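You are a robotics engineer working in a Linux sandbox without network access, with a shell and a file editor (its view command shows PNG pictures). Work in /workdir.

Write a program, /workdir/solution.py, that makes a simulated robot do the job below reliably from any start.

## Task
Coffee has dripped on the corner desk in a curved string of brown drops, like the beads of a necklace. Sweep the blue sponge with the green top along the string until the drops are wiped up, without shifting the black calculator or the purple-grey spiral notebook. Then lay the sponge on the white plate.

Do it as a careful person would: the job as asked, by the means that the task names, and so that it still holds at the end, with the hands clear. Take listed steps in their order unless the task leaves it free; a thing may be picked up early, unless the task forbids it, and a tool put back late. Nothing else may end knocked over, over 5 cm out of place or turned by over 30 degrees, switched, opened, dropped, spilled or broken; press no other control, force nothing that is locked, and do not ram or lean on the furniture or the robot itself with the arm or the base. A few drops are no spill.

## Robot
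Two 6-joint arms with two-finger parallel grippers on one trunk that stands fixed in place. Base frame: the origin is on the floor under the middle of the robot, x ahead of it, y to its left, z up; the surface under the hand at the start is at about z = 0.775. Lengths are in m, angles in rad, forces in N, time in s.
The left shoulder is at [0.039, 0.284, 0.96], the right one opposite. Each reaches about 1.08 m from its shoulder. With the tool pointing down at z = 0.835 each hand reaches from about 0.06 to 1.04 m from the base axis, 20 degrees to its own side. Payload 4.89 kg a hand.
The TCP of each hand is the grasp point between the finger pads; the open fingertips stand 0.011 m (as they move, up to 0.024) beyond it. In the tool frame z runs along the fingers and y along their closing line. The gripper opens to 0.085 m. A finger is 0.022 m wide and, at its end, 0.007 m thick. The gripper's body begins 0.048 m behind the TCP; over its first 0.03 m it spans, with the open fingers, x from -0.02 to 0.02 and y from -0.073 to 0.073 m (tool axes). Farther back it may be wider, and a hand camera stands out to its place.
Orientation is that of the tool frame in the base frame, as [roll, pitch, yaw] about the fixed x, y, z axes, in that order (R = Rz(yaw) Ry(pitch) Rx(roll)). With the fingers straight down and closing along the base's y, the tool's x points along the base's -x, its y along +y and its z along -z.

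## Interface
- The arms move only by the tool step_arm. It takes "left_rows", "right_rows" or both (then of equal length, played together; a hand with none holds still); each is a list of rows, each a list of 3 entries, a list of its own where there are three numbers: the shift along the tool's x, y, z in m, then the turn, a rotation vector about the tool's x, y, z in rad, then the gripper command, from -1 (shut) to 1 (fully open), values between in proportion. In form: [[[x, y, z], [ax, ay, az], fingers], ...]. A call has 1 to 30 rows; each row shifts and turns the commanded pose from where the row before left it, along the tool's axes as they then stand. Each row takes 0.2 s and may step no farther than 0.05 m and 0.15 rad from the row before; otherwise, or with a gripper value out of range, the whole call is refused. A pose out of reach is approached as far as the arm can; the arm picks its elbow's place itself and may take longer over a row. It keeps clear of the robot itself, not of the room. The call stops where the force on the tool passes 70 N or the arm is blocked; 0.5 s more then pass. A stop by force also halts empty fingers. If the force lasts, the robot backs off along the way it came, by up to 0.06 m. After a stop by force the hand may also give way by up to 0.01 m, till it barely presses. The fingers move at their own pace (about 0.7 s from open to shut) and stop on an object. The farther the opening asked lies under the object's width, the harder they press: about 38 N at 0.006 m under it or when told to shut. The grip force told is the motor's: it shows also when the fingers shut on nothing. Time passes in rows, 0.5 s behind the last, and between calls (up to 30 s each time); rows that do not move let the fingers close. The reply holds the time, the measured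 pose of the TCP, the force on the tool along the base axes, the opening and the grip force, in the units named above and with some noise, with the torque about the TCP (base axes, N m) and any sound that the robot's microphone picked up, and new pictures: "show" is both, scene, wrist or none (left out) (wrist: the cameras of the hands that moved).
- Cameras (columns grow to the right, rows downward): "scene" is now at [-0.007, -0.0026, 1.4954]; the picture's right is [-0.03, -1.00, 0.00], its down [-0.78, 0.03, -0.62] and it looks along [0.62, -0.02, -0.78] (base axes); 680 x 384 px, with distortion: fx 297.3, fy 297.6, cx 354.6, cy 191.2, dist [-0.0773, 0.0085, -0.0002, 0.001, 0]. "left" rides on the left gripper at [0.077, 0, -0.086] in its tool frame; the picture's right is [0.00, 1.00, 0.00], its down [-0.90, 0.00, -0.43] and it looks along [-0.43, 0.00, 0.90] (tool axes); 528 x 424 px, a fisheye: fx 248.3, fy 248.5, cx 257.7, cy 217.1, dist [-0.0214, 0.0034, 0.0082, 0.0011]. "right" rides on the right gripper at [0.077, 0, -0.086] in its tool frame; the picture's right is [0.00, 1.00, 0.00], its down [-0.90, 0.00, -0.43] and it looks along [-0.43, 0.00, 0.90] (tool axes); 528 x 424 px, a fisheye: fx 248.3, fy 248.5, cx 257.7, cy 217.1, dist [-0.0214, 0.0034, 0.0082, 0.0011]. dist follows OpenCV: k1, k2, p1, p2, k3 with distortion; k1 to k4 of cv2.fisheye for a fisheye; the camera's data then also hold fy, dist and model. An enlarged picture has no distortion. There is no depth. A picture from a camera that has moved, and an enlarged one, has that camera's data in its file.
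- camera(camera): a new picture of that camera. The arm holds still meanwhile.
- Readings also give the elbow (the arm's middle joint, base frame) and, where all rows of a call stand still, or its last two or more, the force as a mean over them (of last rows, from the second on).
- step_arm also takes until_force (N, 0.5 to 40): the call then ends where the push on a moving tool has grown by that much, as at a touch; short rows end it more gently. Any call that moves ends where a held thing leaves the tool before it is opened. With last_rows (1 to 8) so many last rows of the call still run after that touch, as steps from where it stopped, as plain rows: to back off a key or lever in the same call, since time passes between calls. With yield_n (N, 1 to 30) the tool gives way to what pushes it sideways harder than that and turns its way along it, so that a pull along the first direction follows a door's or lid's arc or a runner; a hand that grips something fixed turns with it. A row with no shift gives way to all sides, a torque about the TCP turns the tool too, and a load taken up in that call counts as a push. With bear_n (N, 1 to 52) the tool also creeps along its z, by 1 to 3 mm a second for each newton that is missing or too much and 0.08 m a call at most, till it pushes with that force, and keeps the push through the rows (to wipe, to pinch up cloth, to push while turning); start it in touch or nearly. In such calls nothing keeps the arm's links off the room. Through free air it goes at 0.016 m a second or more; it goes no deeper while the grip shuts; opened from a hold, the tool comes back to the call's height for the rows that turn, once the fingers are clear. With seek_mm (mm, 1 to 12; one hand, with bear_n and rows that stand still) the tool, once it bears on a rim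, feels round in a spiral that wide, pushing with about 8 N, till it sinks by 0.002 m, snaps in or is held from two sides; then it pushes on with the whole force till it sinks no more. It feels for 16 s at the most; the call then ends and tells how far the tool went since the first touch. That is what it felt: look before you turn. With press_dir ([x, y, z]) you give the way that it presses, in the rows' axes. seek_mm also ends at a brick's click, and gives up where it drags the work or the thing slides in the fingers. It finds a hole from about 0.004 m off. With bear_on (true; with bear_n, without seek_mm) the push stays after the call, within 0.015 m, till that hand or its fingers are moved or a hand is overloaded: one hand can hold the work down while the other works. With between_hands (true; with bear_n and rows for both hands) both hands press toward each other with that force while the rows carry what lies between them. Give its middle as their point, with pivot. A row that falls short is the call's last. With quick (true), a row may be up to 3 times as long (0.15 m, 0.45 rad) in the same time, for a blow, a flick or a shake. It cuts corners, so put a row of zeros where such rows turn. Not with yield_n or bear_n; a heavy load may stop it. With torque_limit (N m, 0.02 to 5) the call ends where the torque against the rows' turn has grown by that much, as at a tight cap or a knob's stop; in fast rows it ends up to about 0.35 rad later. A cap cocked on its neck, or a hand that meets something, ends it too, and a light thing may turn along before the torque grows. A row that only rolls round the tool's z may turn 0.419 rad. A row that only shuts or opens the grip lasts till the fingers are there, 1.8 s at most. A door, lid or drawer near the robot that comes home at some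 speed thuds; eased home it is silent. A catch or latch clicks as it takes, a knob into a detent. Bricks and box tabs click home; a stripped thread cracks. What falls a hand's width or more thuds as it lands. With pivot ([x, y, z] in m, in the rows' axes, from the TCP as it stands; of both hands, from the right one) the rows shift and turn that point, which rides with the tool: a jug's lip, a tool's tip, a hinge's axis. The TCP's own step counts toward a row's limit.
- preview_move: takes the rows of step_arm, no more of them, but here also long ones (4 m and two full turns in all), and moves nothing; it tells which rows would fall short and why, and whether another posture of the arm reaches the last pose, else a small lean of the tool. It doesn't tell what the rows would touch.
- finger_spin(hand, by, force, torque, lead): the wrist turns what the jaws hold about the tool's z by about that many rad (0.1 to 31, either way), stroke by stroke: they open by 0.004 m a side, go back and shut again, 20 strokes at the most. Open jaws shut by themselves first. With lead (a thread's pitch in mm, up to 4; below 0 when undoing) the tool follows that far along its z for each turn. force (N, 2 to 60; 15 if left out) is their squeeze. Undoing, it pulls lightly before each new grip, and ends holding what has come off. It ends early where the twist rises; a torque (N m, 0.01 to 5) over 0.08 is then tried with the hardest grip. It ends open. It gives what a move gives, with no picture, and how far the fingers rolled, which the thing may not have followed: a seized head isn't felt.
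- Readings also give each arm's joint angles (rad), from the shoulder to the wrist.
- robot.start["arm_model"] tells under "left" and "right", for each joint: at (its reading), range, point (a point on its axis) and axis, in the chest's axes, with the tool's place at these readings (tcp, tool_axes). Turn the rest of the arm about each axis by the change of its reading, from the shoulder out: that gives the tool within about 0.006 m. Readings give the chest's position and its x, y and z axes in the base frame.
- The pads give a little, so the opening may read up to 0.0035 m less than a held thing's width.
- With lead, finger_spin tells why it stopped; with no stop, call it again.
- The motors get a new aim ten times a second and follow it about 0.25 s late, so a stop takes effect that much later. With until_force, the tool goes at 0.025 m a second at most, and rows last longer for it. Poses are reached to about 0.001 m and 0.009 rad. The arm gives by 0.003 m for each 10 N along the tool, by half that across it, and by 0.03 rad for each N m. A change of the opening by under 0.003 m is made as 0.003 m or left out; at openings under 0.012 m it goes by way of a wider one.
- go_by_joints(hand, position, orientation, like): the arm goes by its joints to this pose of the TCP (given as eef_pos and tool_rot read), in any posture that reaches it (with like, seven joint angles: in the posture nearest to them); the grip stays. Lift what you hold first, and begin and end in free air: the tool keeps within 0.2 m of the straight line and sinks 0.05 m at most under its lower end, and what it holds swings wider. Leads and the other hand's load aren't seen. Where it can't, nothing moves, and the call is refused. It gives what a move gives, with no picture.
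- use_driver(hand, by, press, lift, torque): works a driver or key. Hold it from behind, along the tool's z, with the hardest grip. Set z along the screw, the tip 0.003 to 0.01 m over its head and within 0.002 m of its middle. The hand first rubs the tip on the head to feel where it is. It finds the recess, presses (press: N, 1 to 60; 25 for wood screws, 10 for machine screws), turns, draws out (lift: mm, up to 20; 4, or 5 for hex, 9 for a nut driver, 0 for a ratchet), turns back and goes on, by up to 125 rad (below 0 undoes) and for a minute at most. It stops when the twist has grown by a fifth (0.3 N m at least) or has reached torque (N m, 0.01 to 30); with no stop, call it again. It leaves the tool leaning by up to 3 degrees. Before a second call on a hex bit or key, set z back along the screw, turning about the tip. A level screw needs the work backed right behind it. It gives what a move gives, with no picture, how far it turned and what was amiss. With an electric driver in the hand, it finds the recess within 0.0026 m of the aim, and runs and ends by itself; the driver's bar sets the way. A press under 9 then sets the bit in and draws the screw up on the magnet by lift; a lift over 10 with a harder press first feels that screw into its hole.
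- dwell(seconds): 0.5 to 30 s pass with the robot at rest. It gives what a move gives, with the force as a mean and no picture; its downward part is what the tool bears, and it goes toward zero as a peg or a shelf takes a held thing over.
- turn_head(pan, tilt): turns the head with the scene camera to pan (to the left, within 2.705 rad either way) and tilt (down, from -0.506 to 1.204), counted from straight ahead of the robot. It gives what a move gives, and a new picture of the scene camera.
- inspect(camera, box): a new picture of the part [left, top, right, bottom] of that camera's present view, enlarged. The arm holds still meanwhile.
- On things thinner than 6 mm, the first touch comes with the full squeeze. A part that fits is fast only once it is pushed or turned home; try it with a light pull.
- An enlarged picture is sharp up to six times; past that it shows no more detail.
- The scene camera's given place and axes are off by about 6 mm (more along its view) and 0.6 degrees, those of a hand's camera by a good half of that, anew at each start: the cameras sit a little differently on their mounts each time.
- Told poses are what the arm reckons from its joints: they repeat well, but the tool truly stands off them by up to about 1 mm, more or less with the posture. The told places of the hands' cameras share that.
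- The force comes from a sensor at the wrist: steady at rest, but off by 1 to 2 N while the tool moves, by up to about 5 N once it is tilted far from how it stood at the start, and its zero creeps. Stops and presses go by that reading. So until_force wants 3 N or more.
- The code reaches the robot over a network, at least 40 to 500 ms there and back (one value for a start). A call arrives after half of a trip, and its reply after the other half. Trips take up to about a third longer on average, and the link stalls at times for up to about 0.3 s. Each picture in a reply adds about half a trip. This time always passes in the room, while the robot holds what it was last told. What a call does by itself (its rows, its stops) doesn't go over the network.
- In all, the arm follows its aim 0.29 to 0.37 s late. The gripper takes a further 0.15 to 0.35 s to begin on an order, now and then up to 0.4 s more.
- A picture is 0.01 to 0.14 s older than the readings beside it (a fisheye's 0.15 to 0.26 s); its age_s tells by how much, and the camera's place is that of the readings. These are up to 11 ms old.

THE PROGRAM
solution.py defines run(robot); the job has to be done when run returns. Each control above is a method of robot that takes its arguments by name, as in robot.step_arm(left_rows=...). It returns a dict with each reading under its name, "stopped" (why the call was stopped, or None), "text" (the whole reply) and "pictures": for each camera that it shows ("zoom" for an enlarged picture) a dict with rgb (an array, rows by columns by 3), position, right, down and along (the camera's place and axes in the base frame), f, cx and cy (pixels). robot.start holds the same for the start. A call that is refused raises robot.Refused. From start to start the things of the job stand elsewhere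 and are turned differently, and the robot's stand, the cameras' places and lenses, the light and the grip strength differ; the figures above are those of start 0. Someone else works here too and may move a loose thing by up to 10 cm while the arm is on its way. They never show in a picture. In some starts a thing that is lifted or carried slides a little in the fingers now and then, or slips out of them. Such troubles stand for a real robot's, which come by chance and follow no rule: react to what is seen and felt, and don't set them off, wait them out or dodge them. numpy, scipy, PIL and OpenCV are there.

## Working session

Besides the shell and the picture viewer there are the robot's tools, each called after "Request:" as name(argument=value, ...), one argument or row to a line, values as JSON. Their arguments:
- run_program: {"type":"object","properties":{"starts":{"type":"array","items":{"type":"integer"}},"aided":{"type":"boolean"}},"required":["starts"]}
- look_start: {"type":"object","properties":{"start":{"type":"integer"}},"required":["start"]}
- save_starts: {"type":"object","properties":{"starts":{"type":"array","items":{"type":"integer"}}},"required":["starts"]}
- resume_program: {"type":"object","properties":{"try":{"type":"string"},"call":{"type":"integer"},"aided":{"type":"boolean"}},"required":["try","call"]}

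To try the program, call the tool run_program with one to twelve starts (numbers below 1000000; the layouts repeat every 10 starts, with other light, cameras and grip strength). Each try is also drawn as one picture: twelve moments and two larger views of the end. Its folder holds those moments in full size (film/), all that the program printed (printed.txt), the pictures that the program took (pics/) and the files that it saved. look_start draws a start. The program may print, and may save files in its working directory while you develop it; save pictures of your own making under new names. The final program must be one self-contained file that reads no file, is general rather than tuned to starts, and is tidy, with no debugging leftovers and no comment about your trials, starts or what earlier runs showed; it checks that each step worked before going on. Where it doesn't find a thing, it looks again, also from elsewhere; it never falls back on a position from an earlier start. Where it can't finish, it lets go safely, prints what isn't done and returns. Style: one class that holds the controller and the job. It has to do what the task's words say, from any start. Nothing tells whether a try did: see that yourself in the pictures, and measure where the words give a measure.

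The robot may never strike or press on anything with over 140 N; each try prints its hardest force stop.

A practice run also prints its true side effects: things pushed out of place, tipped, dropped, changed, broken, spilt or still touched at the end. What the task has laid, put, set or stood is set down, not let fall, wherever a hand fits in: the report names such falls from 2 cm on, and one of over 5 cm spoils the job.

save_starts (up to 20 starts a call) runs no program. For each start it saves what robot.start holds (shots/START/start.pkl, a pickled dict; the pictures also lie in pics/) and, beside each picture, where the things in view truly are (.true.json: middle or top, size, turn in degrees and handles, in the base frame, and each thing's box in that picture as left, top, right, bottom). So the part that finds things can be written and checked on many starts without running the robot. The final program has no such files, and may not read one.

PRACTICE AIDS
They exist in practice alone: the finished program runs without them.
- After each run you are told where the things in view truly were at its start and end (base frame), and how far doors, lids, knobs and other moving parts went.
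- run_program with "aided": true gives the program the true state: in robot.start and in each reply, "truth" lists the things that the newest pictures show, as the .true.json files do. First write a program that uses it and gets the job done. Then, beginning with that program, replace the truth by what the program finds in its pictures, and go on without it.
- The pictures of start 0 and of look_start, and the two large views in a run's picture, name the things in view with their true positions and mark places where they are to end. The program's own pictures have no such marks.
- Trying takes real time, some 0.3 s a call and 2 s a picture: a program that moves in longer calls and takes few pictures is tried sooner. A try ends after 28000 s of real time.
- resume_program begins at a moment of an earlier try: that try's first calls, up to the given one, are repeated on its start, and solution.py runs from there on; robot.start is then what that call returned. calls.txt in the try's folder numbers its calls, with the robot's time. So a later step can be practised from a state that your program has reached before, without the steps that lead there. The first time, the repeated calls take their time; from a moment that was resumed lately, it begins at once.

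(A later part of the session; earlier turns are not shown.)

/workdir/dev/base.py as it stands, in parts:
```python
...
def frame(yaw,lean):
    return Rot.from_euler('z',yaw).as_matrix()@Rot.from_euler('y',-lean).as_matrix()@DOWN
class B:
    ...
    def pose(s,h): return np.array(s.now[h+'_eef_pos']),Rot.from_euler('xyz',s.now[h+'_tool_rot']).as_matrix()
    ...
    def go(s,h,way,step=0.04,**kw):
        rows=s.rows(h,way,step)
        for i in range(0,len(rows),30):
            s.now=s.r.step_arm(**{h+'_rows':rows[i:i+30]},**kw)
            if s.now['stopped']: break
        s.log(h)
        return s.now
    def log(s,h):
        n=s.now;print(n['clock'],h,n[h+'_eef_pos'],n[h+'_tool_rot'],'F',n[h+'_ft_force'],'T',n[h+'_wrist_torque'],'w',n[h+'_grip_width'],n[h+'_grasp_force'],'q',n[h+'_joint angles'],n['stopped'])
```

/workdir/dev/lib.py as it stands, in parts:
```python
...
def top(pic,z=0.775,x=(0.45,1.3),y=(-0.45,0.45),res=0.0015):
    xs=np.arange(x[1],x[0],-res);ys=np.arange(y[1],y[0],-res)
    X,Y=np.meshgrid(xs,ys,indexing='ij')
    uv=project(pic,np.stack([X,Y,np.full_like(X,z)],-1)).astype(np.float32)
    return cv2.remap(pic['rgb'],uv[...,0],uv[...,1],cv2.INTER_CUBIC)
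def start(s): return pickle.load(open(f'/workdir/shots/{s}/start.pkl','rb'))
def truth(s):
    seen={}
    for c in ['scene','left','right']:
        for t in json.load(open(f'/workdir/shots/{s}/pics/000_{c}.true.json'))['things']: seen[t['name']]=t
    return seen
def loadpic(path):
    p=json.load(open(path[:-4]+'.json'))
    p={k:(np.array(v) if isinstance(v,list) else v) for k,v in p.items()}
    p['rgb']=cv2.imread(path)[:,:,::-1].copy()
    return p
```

View /tmp/a.png

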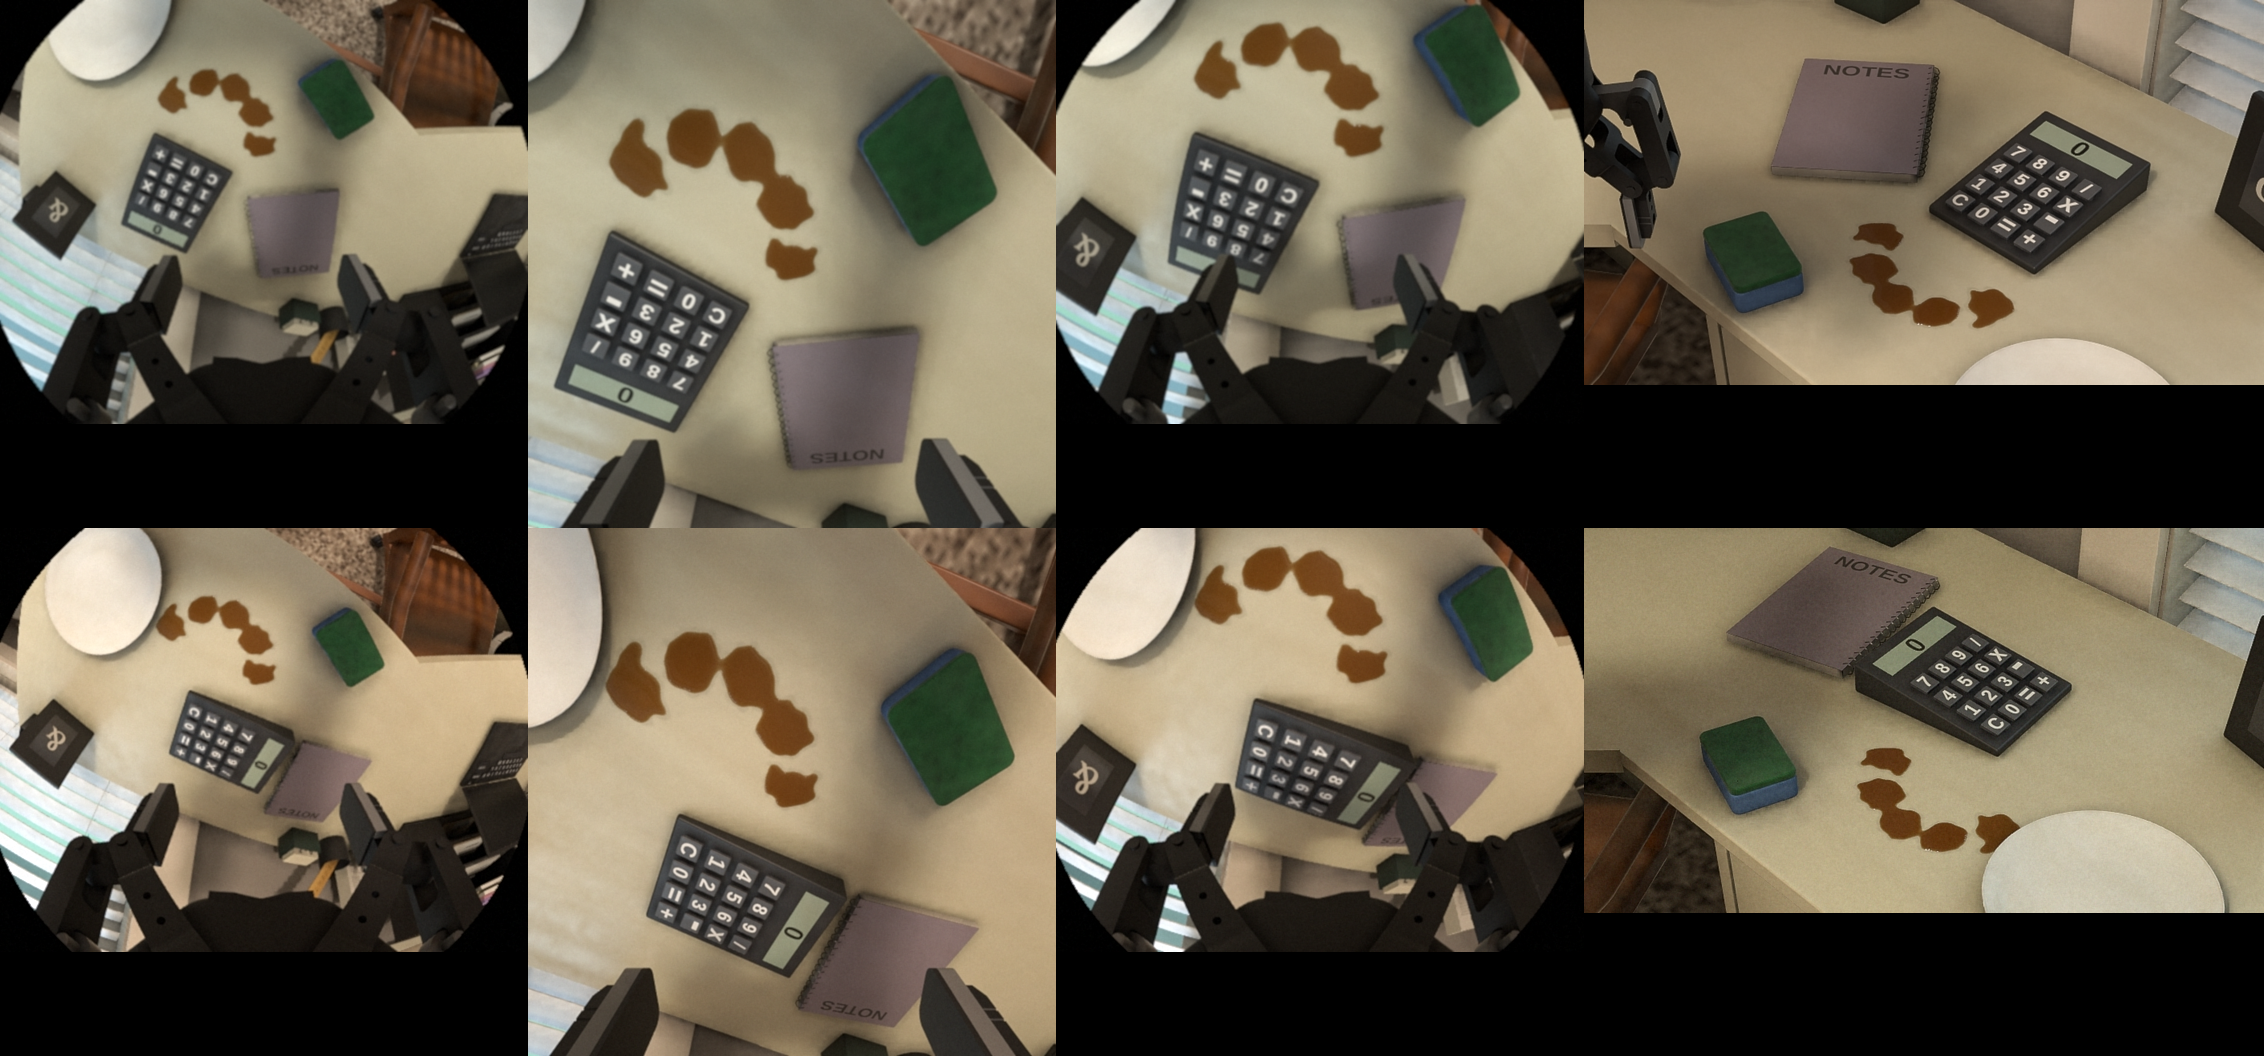

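```bash
cd /workdir/dev; cat > t2.py <<'E'
from lib import *
import sys
rows=[]
for s in (0,4):
  ims=[]
  for n in ('004_left','006_left'):
    p=loadpic(f'../runs/002_start{s}/pics/{n}.png')
    im=top(p,x=(0.5,1.2),y=(-0.3,0.3),res=0.0008)[:,:,::-1].copy()
    px=lambda x,y:(int(round((0.3-y)/0.0008)),int(round((1.2-x)/0.0008)))
    C=p['position']
    def sh(x,y,z):
        k=(C[2]-0.775)/(C[2]-z);return px(C[0]+(x-C[0])*k,C[1]+(y-C[1])*k)
    T=truth(s);c=T['side plate']['centre']
    cv2.polylines(im,[np.array([sh(c[0]+0.1*np.cos(a),c[1]+0.1*np.sin(a),0.795) for a in np.linspace(0,6.28,60)])],True,(0,255,0),1)
    cv2.polylines(im,[np.array([sh(c[0]+0.1*np.cos(a),c[1]+0.1*np.sin(a),0.775) for a in np.linspace(0,6.28,60)])],True,(255,0,0),1)
    cv2.polylines(im,[np.array([sh(*c[:2],0.807) for c in T['sponge']['corners']])],True,(0,255,255),1)
    for n in('calculator','spiral notebook'):
        t=T[n];a=np.radians(t['yaw']);u=np.array([np.cos(a),np.sin(a)]);v=np.array([-u[1],u[0]])
        cv2.polylines(im,[np.array([px(*(np.array(t['centre'][:2])+i*u*t['size'][0]/2+j*v*t['size'][1]/2)) for i,j in((1,1),(1,-1),(-1,-1),(-1,1))])],True,(255,0,255),1)
    ims.append(im)
    b=im.astype(int);m=((b[...,2]-b[...,0])>0.55*b[...,2])&(b[...,2]>60)
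    n,l,st,ce=cv2.connectedComponentsWithStats(cv2.erode(m.astype(np.uint8),np.ones((25,25))))
    print(s,[(round(1.2-c[1]*0.0008,4),round(0.3-c[0]*0.0008,4)) for c,a in zip(ce[1:],st[1:]) if c[0]>150])
  rows.append(np.hstack(ims))
cv2.imwrite('/tmp/a.png',np.vstack(rows))
E
python3 t2.py
```

```text
0 [(np.float64(0.8853), np.float64(0.0428)), (np.float64(0.835), np.float64(0.0472)), (np.float64(0.7949), np.float64(0.028)), (np.float64(0.7861), np.float64(-0.0573)), (np.float64(0.7754), np.float64(-0.009))]
0 [(np.float64(0.8811), np.float64(0.0431)), (np.float64(0.8316), np.float64(0.0475)), (np.float64(0.7924), np.float64(0.0283)), (np.float64(0.7838), np.float64(-0.0555)), (np.float64(0.773), np.float64(-0.0079))]
4 [(np.float64(0.8847), np.float64(0.0434)), (np.float64(0.8339), np.float64(0.0478)), (np.float64(0.7938), np.float64(0.0286)), (np.float64(0.7846), np.float64(-0.0575)), (np.float64(0.7739), np.float64(-0.009))]
4 [(np.float64(0.8817), np.float64(0.0454)), (np.float64(0.831), np.float64(0.0493)), (np.float64(0.7914), np.float64(0.0302)), (np.float64(0.7822), np.float64(-0.0555)), (np.float64(0.7718), np.float64(-0.0068))]
```

View /tmp/a.png

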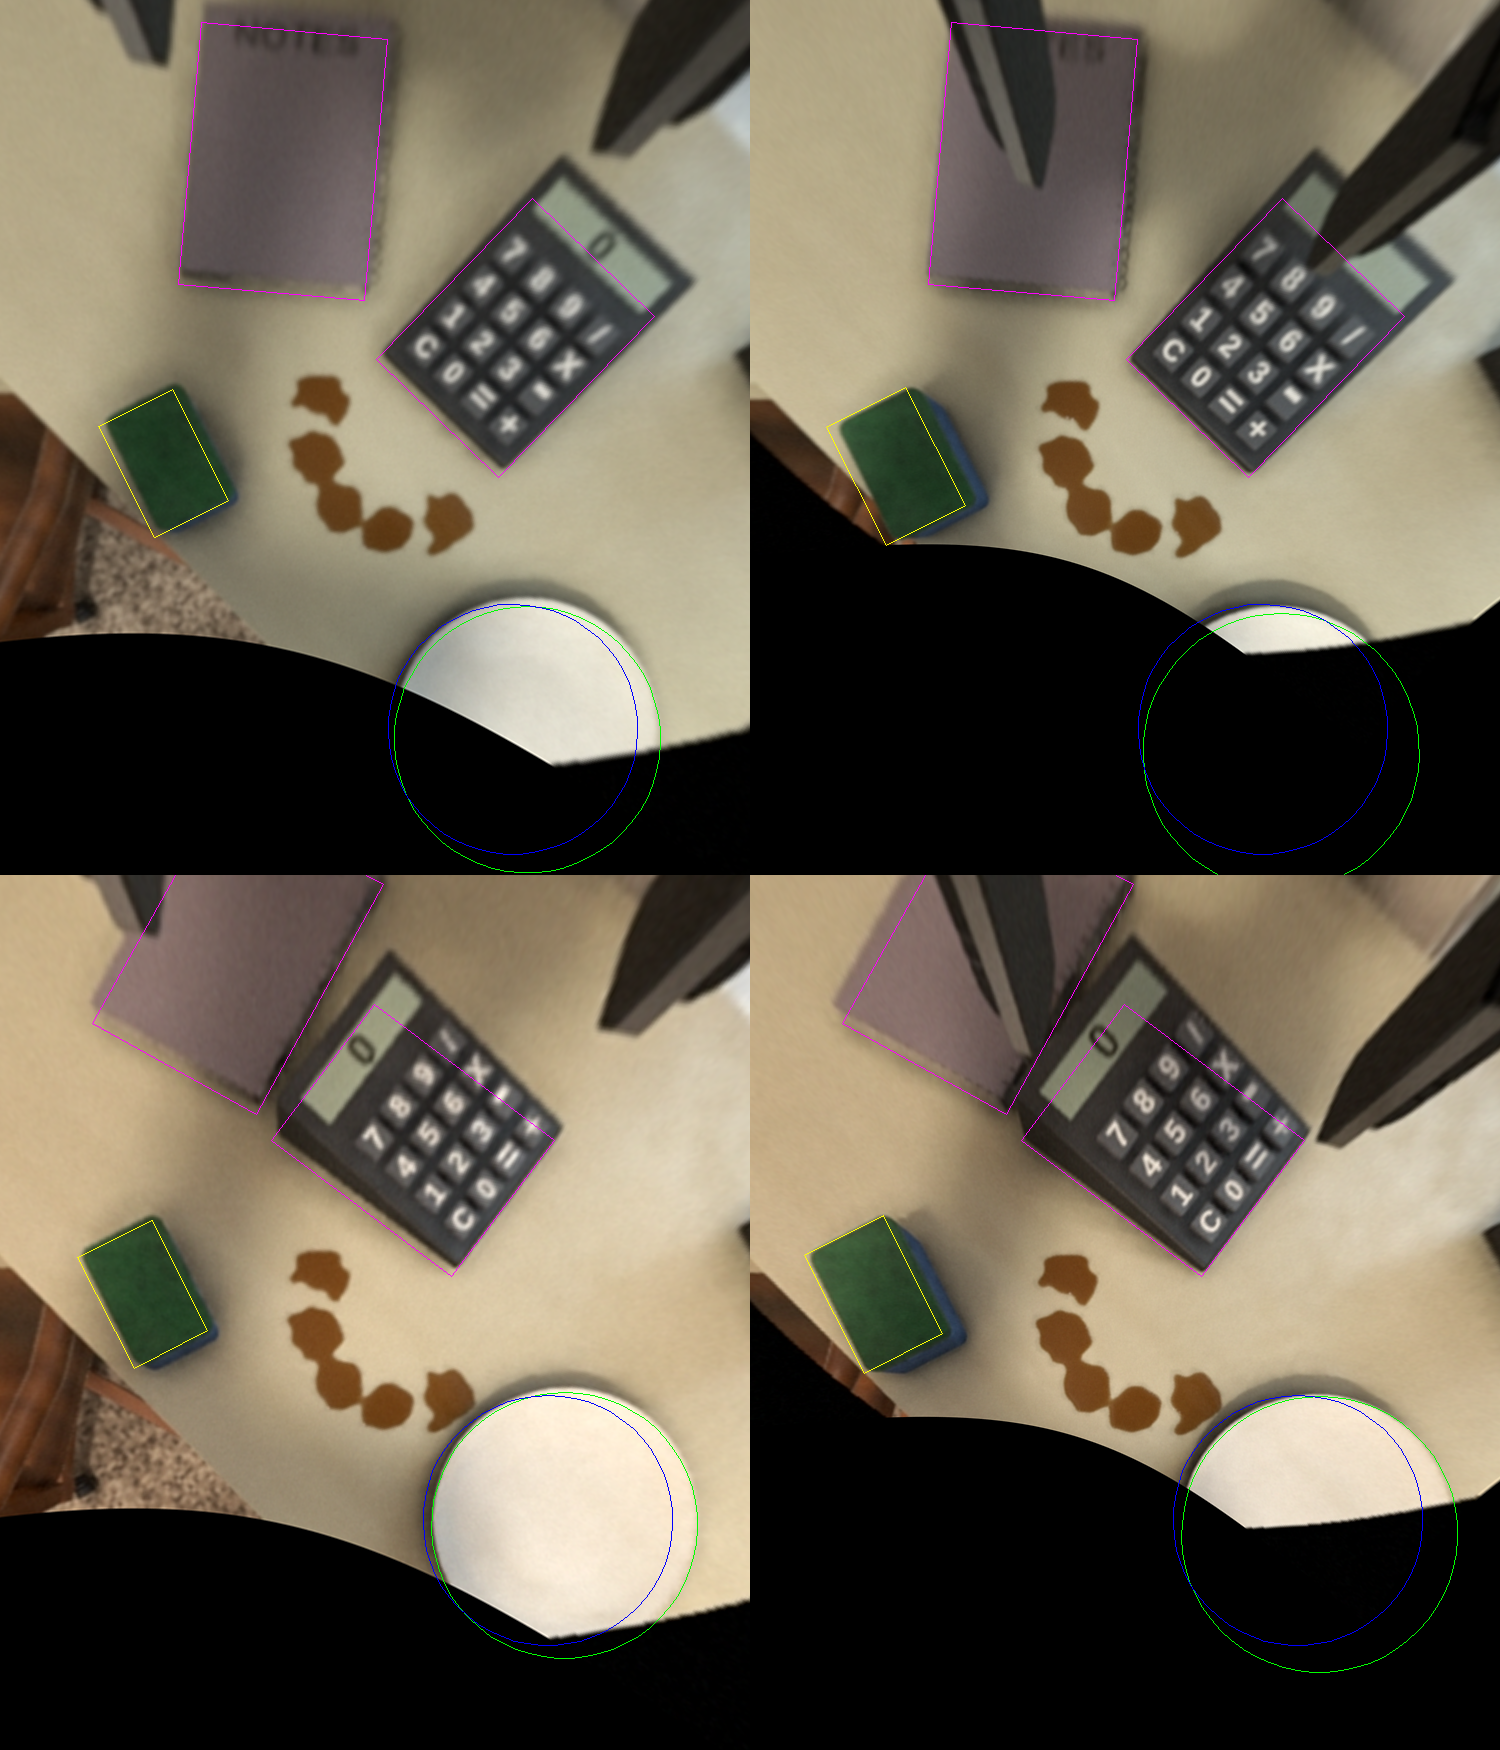

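```bash
cd /workdir; cat dev/base.py > solution.py; cat >> solution.py <<'E'
def run(robot):
    b=B(robot);h='left'
    T={t['name']:t for t in robot.start['truth']['things']} if isinstance(robot.start['truth'],dict) else {t['name']:t for t in robot.start['truth']}
    sp=T['sponge'];c=np.array(sp['centre']);K=np.array(sp['corners'])[:,:2]
    e=max((K[1]-K[0],K[2]-K[1]),key=np.linalg.norm);yaw=np.arctan(e[1]/e[0]);print(yaw)
    b.go('right',[((0.40,-0.42,1.10),frame(0,0))])
    robot.turn_head(pan=0.0,tilt=0.7)
    L=0.3
    R=frame(yaw,L);g=np.array([c[0],c[1],0.806])+np.array([R[0,2],R[1,2],0])*-0.008
    b.go(h,[(g+[0,0,0.1],R)],show='wrist')
    b.go(h,[(g,R)],step=0.02,show='wrist')
    for w in (0.062,0.056,0.05,0.044):
        b.grip[h]=w/0.0425-1
        b.go(h,[(g,R),(g,R),(g,R)])
    robot.camera(camera='left')
    robot.inspect(camera='scene',box=[270,160,400,260])
    b.go(h,[(g+[0,0,0.06],R)],show='wrist')
    R=frame(0,L)
    path=[(0.885,0.05),(0.831,0.047),(0.792,0.028),(0.768,-0.008),(0.768,-0.056)]
    for force in (4,8,15):
        b.go(h,[((*path[0],0.86),R),((*path[0],0.815),R)])
        b.go(h,[((*path[0],0.79),R)],step=0.003,until_force=3)
        print(b.now['text'][:300])
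        z=b.pose(h)[0][2]
        dn=(R.T@[0,0,-1.]).tolist()
        b.now=robot.step_arm(left_rows=[[[0,0,0],[0,0,0],b.grip[h]]]*6,bear_n=force,press_dir=dn);b.log(h)
        z=b.pose(h)[0][2]
        b.go(h,[((*p,z),R) for p in path[1:]],step=0.012,bear_n=force,press_dir=dn,show='wrist')
        print(b.now['text'][:300])
        robot.inspect(camera='scene',box=[300,160,430,260])
        p=b.pose(h)[0]
        b.go(h,[(p+[0,0,0.06],R),((0.88,0.0,0.98),frame(0,0.15))],show='wrist')
        robot.inspect(camera='scene',box=[300,160,430,260])
E
```

```text
(no output)
```

Request:
run_program(
  starts=[0],
  aided=true,
)

```text
start 0: the program ran to its end; ended at 55 s after 32 calls; force stops 0; side effects: spare sponge3 is still touched; picture: runs/003_start0/film.png
truly, at the start (base frame, m): sponge middle [0.822, 0.16, 0.791]; side plate middle [0.617, -0.11, 0.785], turned -110.0 degrees; calculator middle [0.93, -0.112, 0.793], turned -134.0 degrees; spiral notebook middle [1.071, 0.074, 0.781], turned -95.0 degrees; small frame middle [0.881, -0.342, 0.842], turned -150.0 degrees; card holder middle [0.859, -0.435, 0.8], turned -150.0 degrees; calculator times key middle [0.891, -0.136, 0.799], slid to -0.0 (shut 0.0, open 0.003); calculator divide key middle [0.912, -0.155, 0.803], slid to -0.0 (shut 0.0, open 0.003); calculator minus key middle [0.87, -0.116, 0.795], slid to -0.0 (shut 0.0, open 0.003); calculator plus key middle [0.85, -0.096, 0.791], slid to -0.0 (shut 0.0, open 0.003); blind slat eight middle [0.856, -0.612, 1.003], turned to 50.0 degrees (shut 0.0, open 68.0); blind slat nine middle [0.856, -0.612, 1.046], turned to 50.0 degrees (shut 0.0, open 68.0); calculator six key middle [0.911, -0.115, 0.799], slid to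 -0.0 (shut 0.0, open 0.003); blind slat seven middle [0.856, -0.612, 0.96], turned to 50.0 degrees (shut 0.0, open 68.0); calculator three key middle [0.89, -0.095, 0.795], slid to -0.0 (shut 0.0, open 0.003); blind slat ten middle [0.856, -0.612, 1.09], turned to 50.0 degrees (shut 0.0, open 68.0)
truly, at the end (base frame, m): sponge middle [0.88, -0.002, 0.95]; side plate middle [0.617, -0.11, 0.785], turned -110.0 degrees; calculator middle [0.93, -0.112, 0.793], turned -134.0 degrees; spiral notebook middle [1.071, 0.074, 0.781], turned -95.0 degrees; calculator clear key middle [0.91, -0.033, 0.791], slid to -0.0 (shut 0.0, open 0.003); calculator zero key middle [0.89, -0.054, 0.791], slid to -0.0 (shut 0.0, open 0.003); calculator one key middle [0.93, -0.053, 0.795], slid to -0.0 (shut 0.0, open 0.003); calculator two key middle [0.91, -0.074, 0.795], slid to -0.0 (shut 0.0, open 0.003); calculator equals key middle [0.87, -0.075, 0.791], slid to -0.0 (shut 0.0, open 0.003); calculator three key middle [0.89, -0.095, 0.795], slid to -0.0 (shut 0.0, open 0.003); calculator four key middle [0.951, -0.073, 0.799], slid to -0.0 (shut 0.0, open 0.003); calculator five key middle [0.931, -0.094, 0.799], slid to -0.0 (shut 0.0, open 0.003); calculator plus key middle [0.85, -0.096, 0.791], slid to -0.0 (shut 0.0, open 0.003); calculator six key middle [0.911, -0.115, 0.799], slid to -0.0 (shut 0.0, open 0.003); calculator minus key middle [0.87, -0.116, 0.795], slid to -0.0 (shut 0.0, open 0.003); calculator seven key middle [0.972, -0.093, 0.803], slid to -0.0 (shut 0.0, open 0.003)
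truly, parts that move: calculator times key slides from 0 (shut) to 3 (open) mm: -0 at the start, -0 to -0 on the way, -0 at the end; calculator divide key slides from 0 (shut) to 3 (open) mm: -0 at the start, -0 to -0 on the way, -0 at the end; calculator minus key slides from 0 (shut) to 3 (open) mm: -0 at the start, -0 to -0 on the way, -0 at the end; calculator plus key slides from 0 (shut) to 3 (open) mm: -0 at the start, -0 to -0 on the way, -0 at the end; blind slat eight turns from 0 (shut) to 68 (open) degrees: 50 at the start, 50 to 50 on the way, 50 at the end; blind slat nine turns from 0 (shut) to 68 (open) degrees: 50 at the start, 50 to 50 on the way, 50 at the end; calculator six key slides from 0 (shut) to 3 (open) mm: -0 at the start, -0 to -0 on the way, -0 at the end; blind slat seven turns from 0 (shut) to 68 (open) degrees: 50 at the start, 50 to 50 on the way, 50 at the end
asp_force: 6.2
left_joint angles: [0.297, 1.065, 0.0, 0.908, 2.262, 1.66, 0.284]
left_elbow: [0.414, 0.304, 1.166
34.1 left [0.8853, 0.0492, 0.8068] [-3.141, 0.305, -3.141] F [0.0, 0.2, 6.0] T [-0.04, 0.03, 0.0] w 0.0455 7.4 q [0.297, 1.07, 0.0, 0.909, 2.271, 1.66, 0.284] None
38.3 left [0.7694, -0.0541, 0.8037] [3.136, 0.304, -3.14] F [0.3, 4.7, 7.2] T [0.09, 0.04, 0.01] w 0.0455 7.4 q [0.471, 0.958, 0.0, 1.136, 2.365, 1.712, 0.456] None
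clock: 38.3
left_eef_pos: [0.7694, -0.0541, 0.8037]
left_tool_rot: [3.136, 0.304, -3.14]
left_ft_force: [0.3, 4.7, 7.2]
left_wrist_torque: [0.09, 0.04, 0.01]
left_grip_width: 0.0455
left_grasp_force: 7.4
left_joint angles: [0.471, 0.958, 0.0, 1.136, 2.365, 1.712, 0.456]
left_elbow: [0.367, 0.2561, 1
40.8 left [0.8798, -0.0002, 0.9747] [-3.136, 0.147, 3.142] F [0.1, -0.3, -0.2] T [0.05, 0.03, -0.01] w 0.0452 5.7 q [0.34, 1.244, 0.0, 0.058, 1.44, 1.614, 0.337] None
43.0 left [0.8848, 0.0492, 0.8146] [-3.14, 0.291, -3.142] F [-0.3, 0.0, 0.3] T [-0.03, -0.03, -0.01] w 0.0452 6.2 q [0.297, 1.063, 0.0, 0.897, 2.239, 1.653, 0.284] None
44.5 left [0.8847, 0.049, 0.8105] [-3.14, 0.302, -3.141] F [0.5, 0.3, 2.0] T [-0.07, 0.09, 0.0] w 0.0455 6.3 q [0.297, 1.065, 0.0, 0.908, 2.262, 1.656, 0.284] stopped in row 4 (left hand): the force on the tool changed by as much as was asked; the commanded pose now lies on the row's line, as far along as the tool got
clock: 44.5
left_eef_pos: [0.8847, 0.049, 0.8105]
left_tool_rot: [-3.14, 0.302, -3.141]
left_ft_force: [0.5, 0.3, 2.0]
left_wrist_torque: [-0.07, 0.09, 0.0]
left_grip_width: 0.0455
left_grasp_force: 6.3
left_joint angles: [0.297, 1.065, 0.0, 0.908, 2.262, 1.656, 0.284]
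left_elbow: [0.413, 0.3051, 1.
47.1 left [0.8851, 0.0492, 0.8026] [-3.136, 0.305, -3.14] F [-0.2, -0.7, 10.9] T [0.06, 0.01, 0.03] w 0.0455 8.2 q [0.297, 1.073, 0.0, 0.915, 2.281, 1.655, 0.284] None
51.2 left [0.7697, -0.0521, 0.8004] [3.124, 0.302, 3.14] F [0.9, 9.0, 14.6] T [0.4, 0.01, -0.01] w 0.0455 10.3 q [0.473, 0.965, 0.0, 1.133, 2.36, 1.723, 0.454] None
clock: 51.2
left_eef_pos: [0.7697, -0.0521, 0.8004]
left_tool_rot: [3.124, 0.302, 3.14]
left_ft_force: [0.9, 9.0, 14.6]
left_wrist_torque: [0.4, 0.01, -0.01]
left_grip_width: 0.0455
left_grasp_force: 10.3
left_joint angles: [0.473, 0.965, 0.0, 1.133, 2.36, 1.723, 0.454]
left_elbow: [0.3681, 0.2549, 
54.2 left [0.8792, -0.0017, 0.9698] [-3.131, 0.145, 3.14] F [-0.6, -0.4, -0.7] T [0.05, -0.1, 0.0] w 0.0455 5.8 q [0.34, 1.21, 0.0, 0.141, 1.492, 1.609, 0.333] None
```

```bash
cd /workdir; grep -E '^[0-9]' runs/003_start0/printed.txt | cut -c1-170; cat > dev/mont.py <<'E'
import cv2,numpy as np,sys,glob,os
d=sys.argv[1];pat=sys.argv[2] if len(sys.argv)>2 else '*';cols=int(sys.argv[3]) if len(sys.argv)>3 else 4
fs=sorted(f for p in pat.split(',') for f in glob.glob(f'{d}/pics/{p}.png') if not os.path.basename(f).startswith('000'))
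ims=[]
for f in fs:
    i=cv2.imread(f);k=min(528/i.shape[1],424/i.shape[0]);i=cv2.resize(i,None,fx=k,fy=k,interpolation=cv2.INTER_AREA)
    i=cv2.copyMakeBorder(i,0,424-i.shape[0],0,528-i.shape[1],0);cv2.putText(i,os.path.basename(f)[:-4],(5,20),0,0.7,(0,0,255),2);ims.append(i)
while len(ims)%cols: ims.append(np.zeros_like(ims[0]))
cv2.imwrite('/tmp/a.png',np.vstack([np.hstack(ims[i:i+cols]) for i in range(0,len(ims),cols)]))
E
python3 dev/mont.py runs/003_start0
```

```text
0.4735975293936113
2.5 right [0.4004, -0.4198, 1.0997] [3.14, 0.004, -3.142] F [-0.3, 0.2, -0.1] T [-0.02, -0.02, 0.0] w 0.0851 0.0 q [-0.405, -0.438, 0.0, 2.018, 1.583, 1.567, -0.405] None
6.3 left [0.8202, 0.1597, 0.9055] [3.142, 0.295, -2.667] F [0.5, -0.2, 0.1] T [0.01, 0.06, 0.03] w 0.0851 0.2 q [0.218, 0.745, 0.0, 1.239, 2.215, 1.758, 0.672] None
8.1 left [0.8202, 0.159, 0.8056] [3.136, 0.307, -2.668] F [0.0, 0.2, 0.1] T [-0.04, 0.02, 0.01] w 0.0851 0.1 q [0.223, 0.866, 0.0, 1.309, 2.409, 1.77, 0.674] None
9.5 left [0.8199, 0.159, 0.8067] [-3.138, 0.302, -2.665] F [0.3, -0.1, 0.2] T [-0.03, 0.07, 0.03] w 0.0625 0.6 q [0.22, 0.862, 0.0, 1.311, 2.41, 1.761, 0.674] None
11.6 left [0.82, 0.1588, 0.8072] [3.14, 0.295, -2.667] F [-0.2, 0.2, 2.6] T [-0.08, 0.01, -0.01] w 0.054 4.5 q [0.22, 0.864, 0.0, 1.302, 2.395, 1.758, 0.674] None
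12.9 left [0.8195, 0.1586, 0.8069] [-3.138, 0.303, -2.672] F [0.0, 0.4, 4.2] T [-0.09, 0.02, 0.0] w 0.0497 6.0 q [0.22, 0.862, 0.0, 1.314, 2.414, 1.759, 0.667] None
14.9 left [0.8199, 0.1594, 0.8065] [-3.138, 0.3, -2.669] F [-0.3, -1.3, 4.9] T [0.03, 0.03, 0.04] w 0.0455 7.3 q [0.218, 0.862, 0.0, 1.311, 2.41, 1.758, 0.668] None
16.4 left [0.8201, 0.1585, 0.8631] [3.135, 0.3, -2.663] F [0.3, 0.1, -0.3] T [-0.01, 0.02, 0.01] w 0.0452 4.6 q [0.223, 0.794, 0.0, 1.272, 2.295, 1.768, 0.679] None
18.6 left [0.8848, 0.0502, 0.8156] [-3.138, 0.3, 3.14] F [0.1, -0.2, -0.1] T [0.01, 0.0, 0.01] w 0.0452 5.6 q [0.295, 1.056, 0.0, 0.909, 2.255, 1.653, 0.281] None
20.0 left [0.8846, 0.0499, 0.8107] [-3.138, 0.3, 3.14] F [0.6, -0.1, 1.4] T [0.0, 0.09, -0.01] w 0.0455 5.9 q [0.295, 1.063, 0.0, 0.911, 2.264, 1.653, 0.281] stopped in r
22.0 left [0.8844, 0.0502, 0.8091] [-3.137, 0.302, 3.14] F [0.4, 0.1, 3.1] T [-0.03, 0.05, -0.02] w 0.0455 6.6 q [0.295, 1.065, 0.0, 0.913, 2.267, 1.653, 0.281] None
26.1 left [0.7693, -0.055, 0.8076] [3.135, 0.297, 3.14] F [-0.4, 2.7, 3.5] T [0.03, -0.05, 0.0] w 0.0455 6.3 q [0.473, 0.956, 0.0, 1.127, 2.347, 1.71, 0.452] None
28.5 left [0.8791, -0.0008, 0.9787] [-3.14, 0.148, 3.14] F [-0.2, 0.2, -0.8] T [-0.02, -0.03, -0.02] w 0.0452 6.1 q [0.342, 1.241, 0.0, 0.056, 1.438, 1.618, 0.335] None
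30.7 left [0.8849, 0.0498, 0.8141] [3.141, 0.302, 3.141] F [0.3, -0.5, 0.8] T [0.05, 0.09, 0.04] w 0.0452 5.2 q [0.297, 1.059, 0.0, 0.906, 2.255, 1.658, 0.284] None
32.2 left [0.885, 0.0495, 0.8101] [3.141, 0.302, 3.141] F [0.0, 0.0, 2.3] T [-0.03, 0.0, 0.01] w 0.0455 6.2 q [0.297, 1.065, 0.0, 0.908, 2.262, 1.66, 0.284] stopped in ro
34.1 left [0.8853, 0.0492, 0.8068] [-3.141, 0.305, -3.141] F [0.0, 0.2, 6.0] T [-0.04, 0.03, 0.0] w 0.0455 7.4 q [0.297, 1.07, 0.0, 0.909, 2.271, 1.66, 0.284] None
38.3 left [0.7694, -0.0541, 0.8037] [3.136, 0.304, -3.14] F [0.3, 4.7, 7.2] T [0.09, 0.04, 0.01] w 0.0455 7.4 q [0.471, 0.958, 0.0, 1.136, 2.365, 1.712, 0.456] None
40.8 left [0.8798, -0.0002, 0.9747] [-3.136, 0.147, 3.142] F [0.1, -0.3, -0.2] T [0.05, 0.03, -0.01] w 0.0452 5.7 q [0.34, 1.244, 0.0, 0.058, 1.44, 1.614, 0.337] None
43.0 left [0.8848, 0.0492, 0.8146] [-3.14, 0.291, -3.142] F [-0.3, 0.0, 0.3] T [-0.03, -0.03, -0.01] w 0.0452 6.2 q [0.297, 1.063, 0.0, 0.897, 2.239, 1.653, 0.284] None
44.5 left [0.8847, 0.049, 0.8105] [-3.14, 0.302, -3.141] F [0.5, 0.3, 2.0] T [-0.07, 0.09, 0.0] w 0.0455 6.3 q [0.297, 1.065, 0.0, 0.908, 2.262, 1.656, 0.284] stopped in 
47.1 left [0.8851, 0.0492, 0.8026] [-3.136, 0.305, -3.14] F [-0.2, -0.7, 10.9] T [0.06, 0.01, 0.03] w 0.0455 8.2 q [0.297, 1.073, 0.0, 0.915, 2.281, 1.655, 0.284] None
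51.2 left [0.7697, -0.0521, 0.8004] [3.124, 0.302, 3.14] F [0.9, 9.0, 14.6] T [0.4, 0.01, -0.01] w 0.0455 10.3 q [0.473, 0.965, 0.0, 1.133, 2.36, 1.723, 0.454] None
54.2 left [0.8792, -0.0017, 0.9698] [-3.131, 0.145, 3.14] F [-0.6, -0.4, -0.7] T [0.05, -0.1, 0.0] w 0.0455 5.8 q [0.34, 1.21, 0.0, 0.141, 1.492, 1.609, 0.333] None
```

View /tmp/a.png

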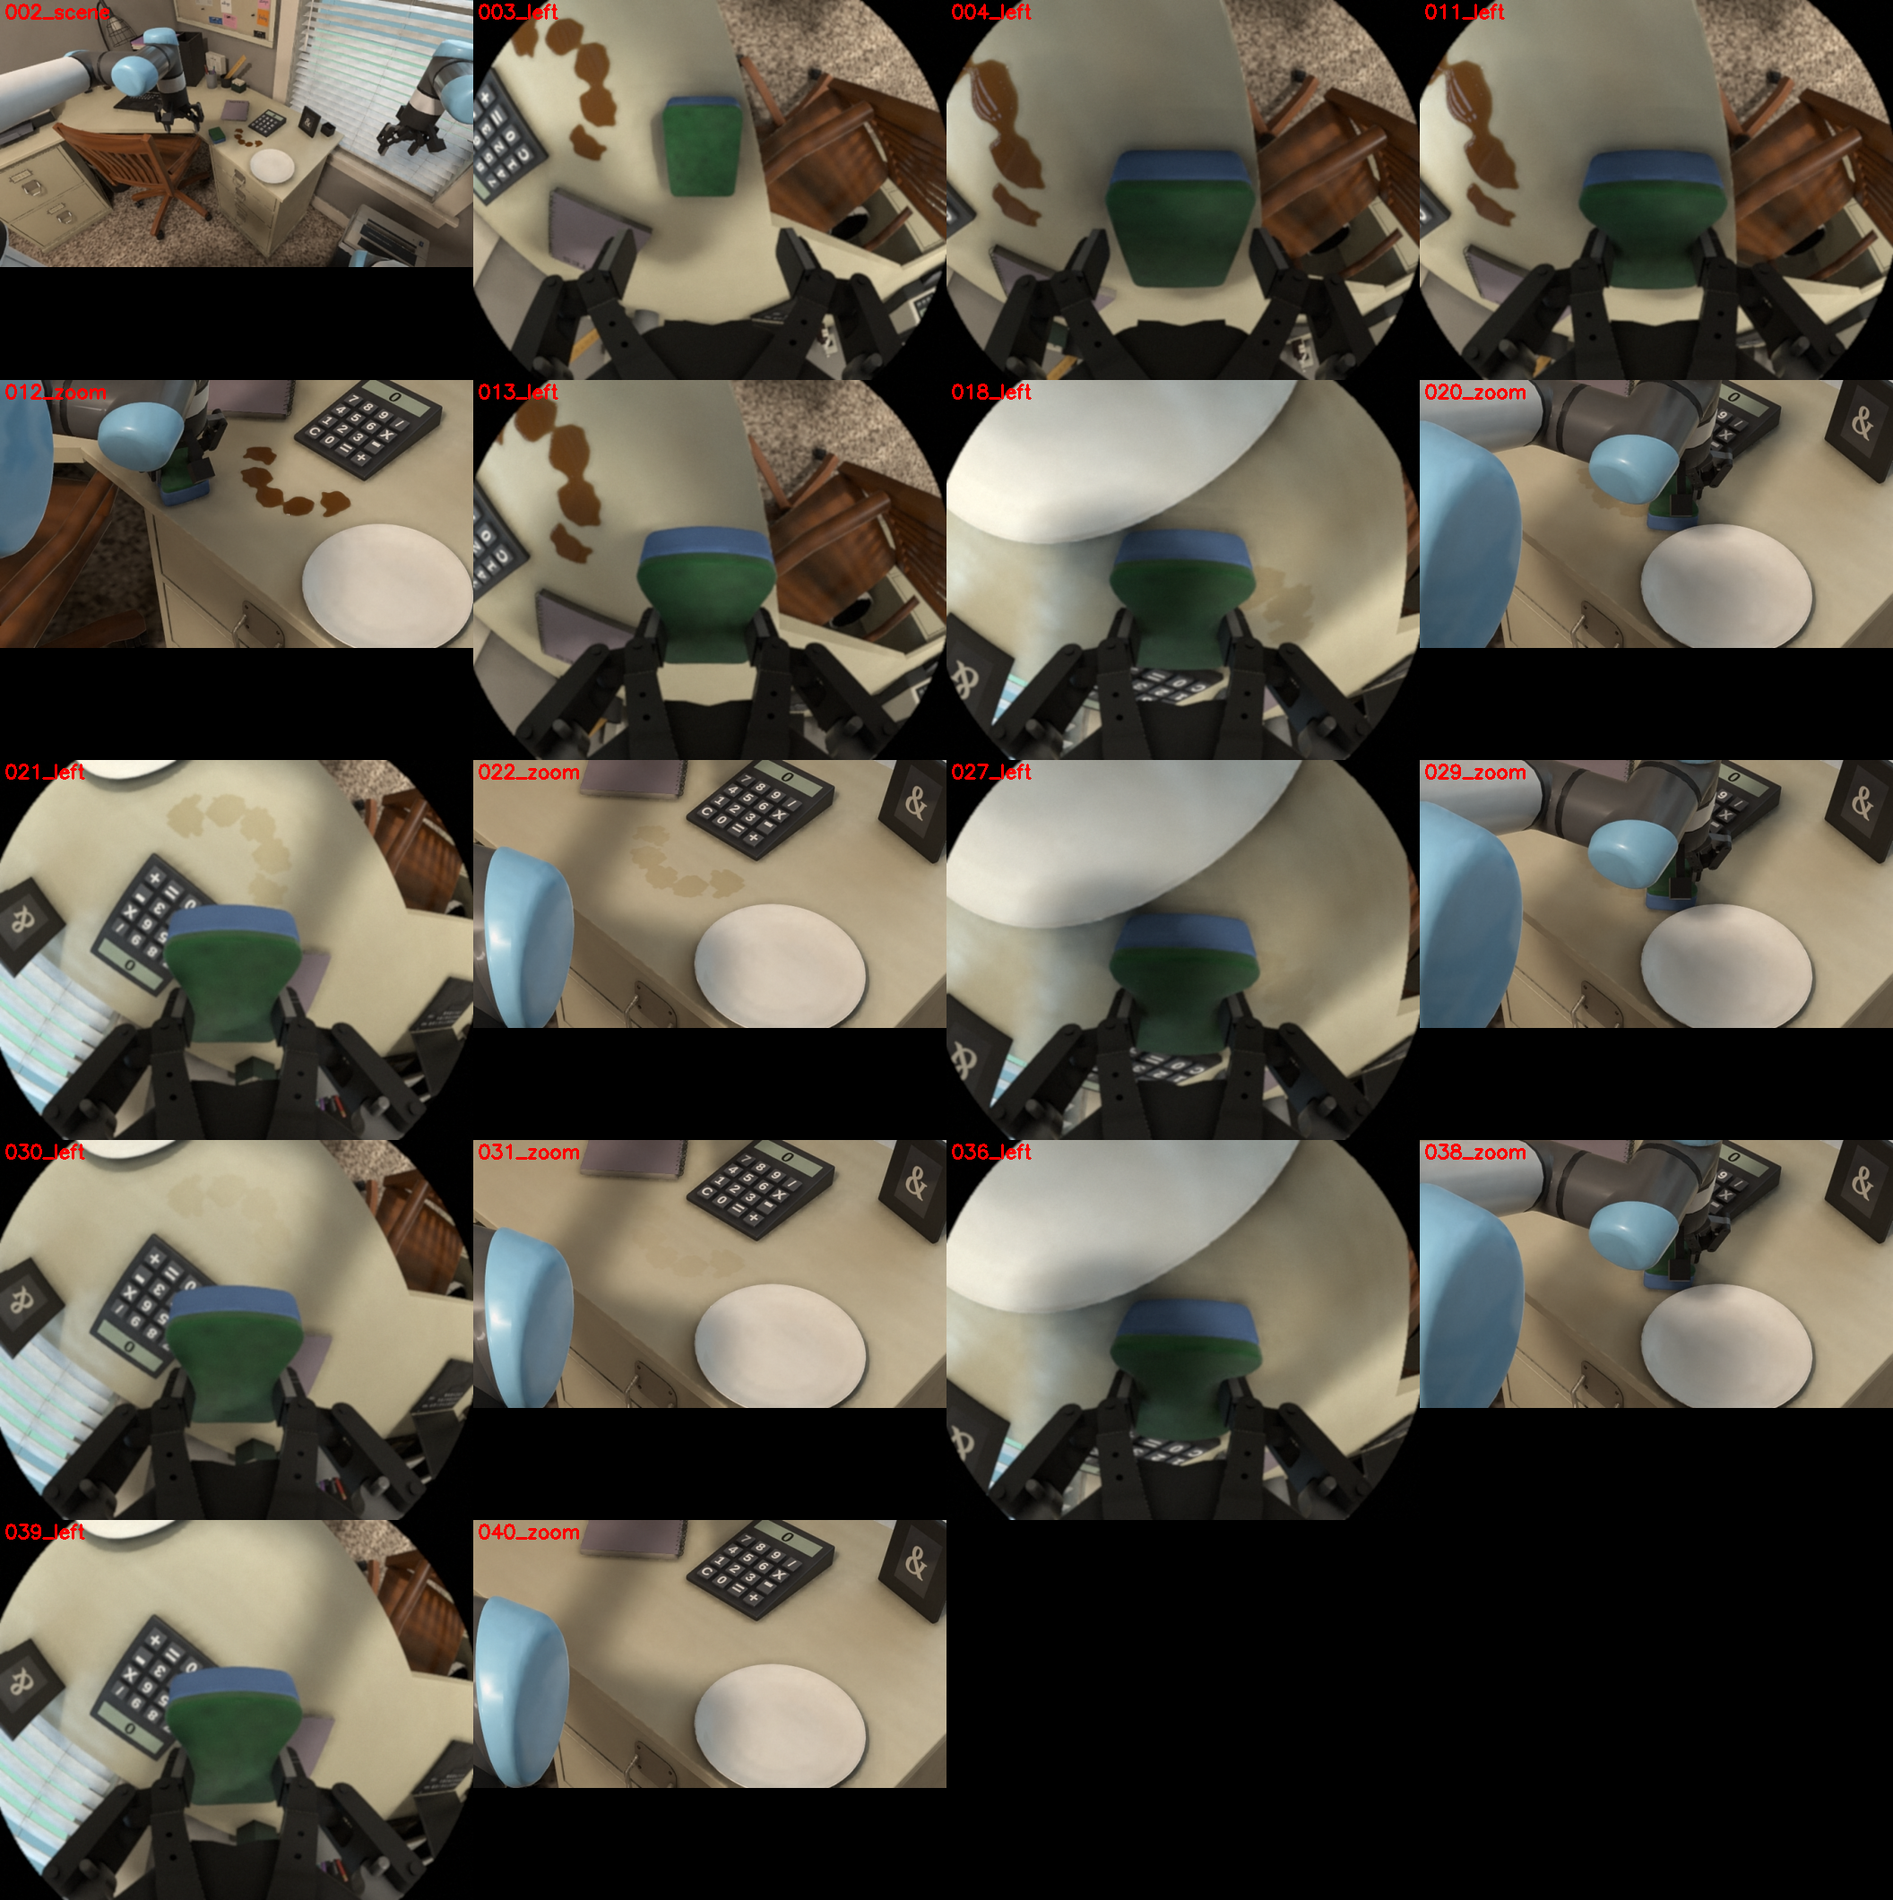

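```bash
cd /workdir/dev; cat > t3.py <<'E'
from lib import *
from base import frame
from scipy.spatial.transform import Rotation as Rot
m=start(0)['arm_model']['left'];P=np.array(m['point']);A=np.array(m['axis']);tcp=np.array(m['tcp'])
n=A[1]
flat=lambda v:np.linalg.norm(v-n*(v@n))
up=flat(P[3]-P[1]);fore=flat(P[4]-P[3]);d5=flat(P[6]-P[5]-A[6]*((P[6]-P[5])@A[6]));d6=abs((tcp-P[5])@A[6]);off=(tcp-P[0])@n
print(up,fore,d5,d6,off)
base=P[0]+[0,0,0.96]
def elbow(p,R):
    z=R[:,2];w=p-d6*z-base
    a=np.arctan2(w[1],w[0])-np.arcsin(off/np.hypot(w[0],w[1]))
    nn=np.array([-np.sin(a),np.cos(a),0]);a5=np.cross(z,nn);a5/=np.linalg.norm(a5)
    q=w-d5*a5-off*nn;D=np.linalg.norm(q)
    return up+fore-D,np.arccos(np.clip((D*D-up*up-fore*fore)/2/up/fore,-1,1))
print(elbow(np.array([0.8202,0.159,0.8056]),Rot.from_euler('xyz',[3.136,0.307,-2.668]).as_matrix()),'1.309')
for s in range(10):
    sp=truth(s)['sponge'];c=np.array(sp['centre']);K=np.array(sp['corners'])[:,:2]
    e=max((K[1]-K[0],K[2]-K[1]),key=np.linalg.norm);yaw=np.arctan(e[1]/e[0])
    for y in (yaw,yaw-np.sign(yaw)*np.pi):
        if abs(y)<2: print(s,round(np.degrees(y)),[(L,round(float(elbow(np.array([c[0],c[1],0.807]),frame(y,L))[0]),3),round(float(elbow(np.array([c[0],c[1],0.90]),frame(y,L))[0]),3)) for L in (0,0.2,0.35,0.5)])
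for mg in (0.005,0.01,0.02,0.03):
    D=up+fore-mg;print(mg,np.arccos((D*D-up*up-fore*fore)/2/up/fore))
E
python3 t3.py; python3 -c "
import cv2,numpy as np
from lib import *
d=start(0)['pictures']
a=cv2.resize(d['scene']['rgb'][80:300,30:330,::-1],None,fx=3,fy=3);b=cv2.resize(d['left']['rgb'][120:340,228:528,::-1],None,fx=3,fy=3)
cv2.imwrite('/tmp/a.png',np.hstack([a,b]))"
```

```text
0.42500392859069 0.3920399686926215 0.09995014267727317 0.24207507 -0.13407282999999998
(np.float64(0.16816158524214486), np.float64(1.3075163443261626)) 1.309
0 27 [(0, 0.117, 0.1), (0.2, 0.151, 0.136), (0.35, 0.174, 0.16), (0.5, 0.192, 0.182)]
1 -33 [(0, 0.089, 0.072), (0.2, 0.135, 0.12), (0.35, 0.166, 0.153), (0.5, 0.194, 0.184)]
2 3 [(0, 0.042, 0.026), (0.2, 0.089, 0.075), (0.35, 0.12, 0.109), (0.5, 0.147, 0.139)]
3 74 [(0, 0.083, 0.066), (0.2, 0.085, 0.069), (0.35, 0.085, 0.07), (0.5, 0.084, 0.071)]
3 -106 [(0, 0.083, 0.066), (0.2, 0.079, 0.062), (0.35, 0.075, 0.058), (0.5, 0.069, 0.054)]
4 27 [(0, 0.092, 0.075), (0.2, 0.127, 0.112), (0.35, 0.15, 0.138), (0.5, 0.17, 0.16)]
5 56 [(0, -0.013, -0.028), (0.2, -0.0, -0.014), (0.35, 0.008, -0.005), (0.5, 0.014, 0.004)]
6 53 [(0, 0.183, 0.163), (0.2, 0.199, 0.181), (0.35, 0.209, 0.192), (0.5, 0.216, 0.203)]
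7 31 [(0, 0.016, 0.001), (0.2, 0.051, 0.037), (0.35, 0.074, 0.062), (0.5, 0.093, 0.084)]
8 -63 [(0, 0.034, 0.018), (0.2, 0.069, 0.054), (0.35, 0.092, 0.079), (0.5, 0.114, 0.103)]
9 48 [(0, 0.068, 0.051), (0.2, 0.09, 0.075), (0.35, 0.104, 0.091), (0.5, 0.116, 0.105)]
0.005 0.22155636359586495
0.01 0.3134894440140556
0.02 0.44379956513516294
0.03 0.544106052900997
```

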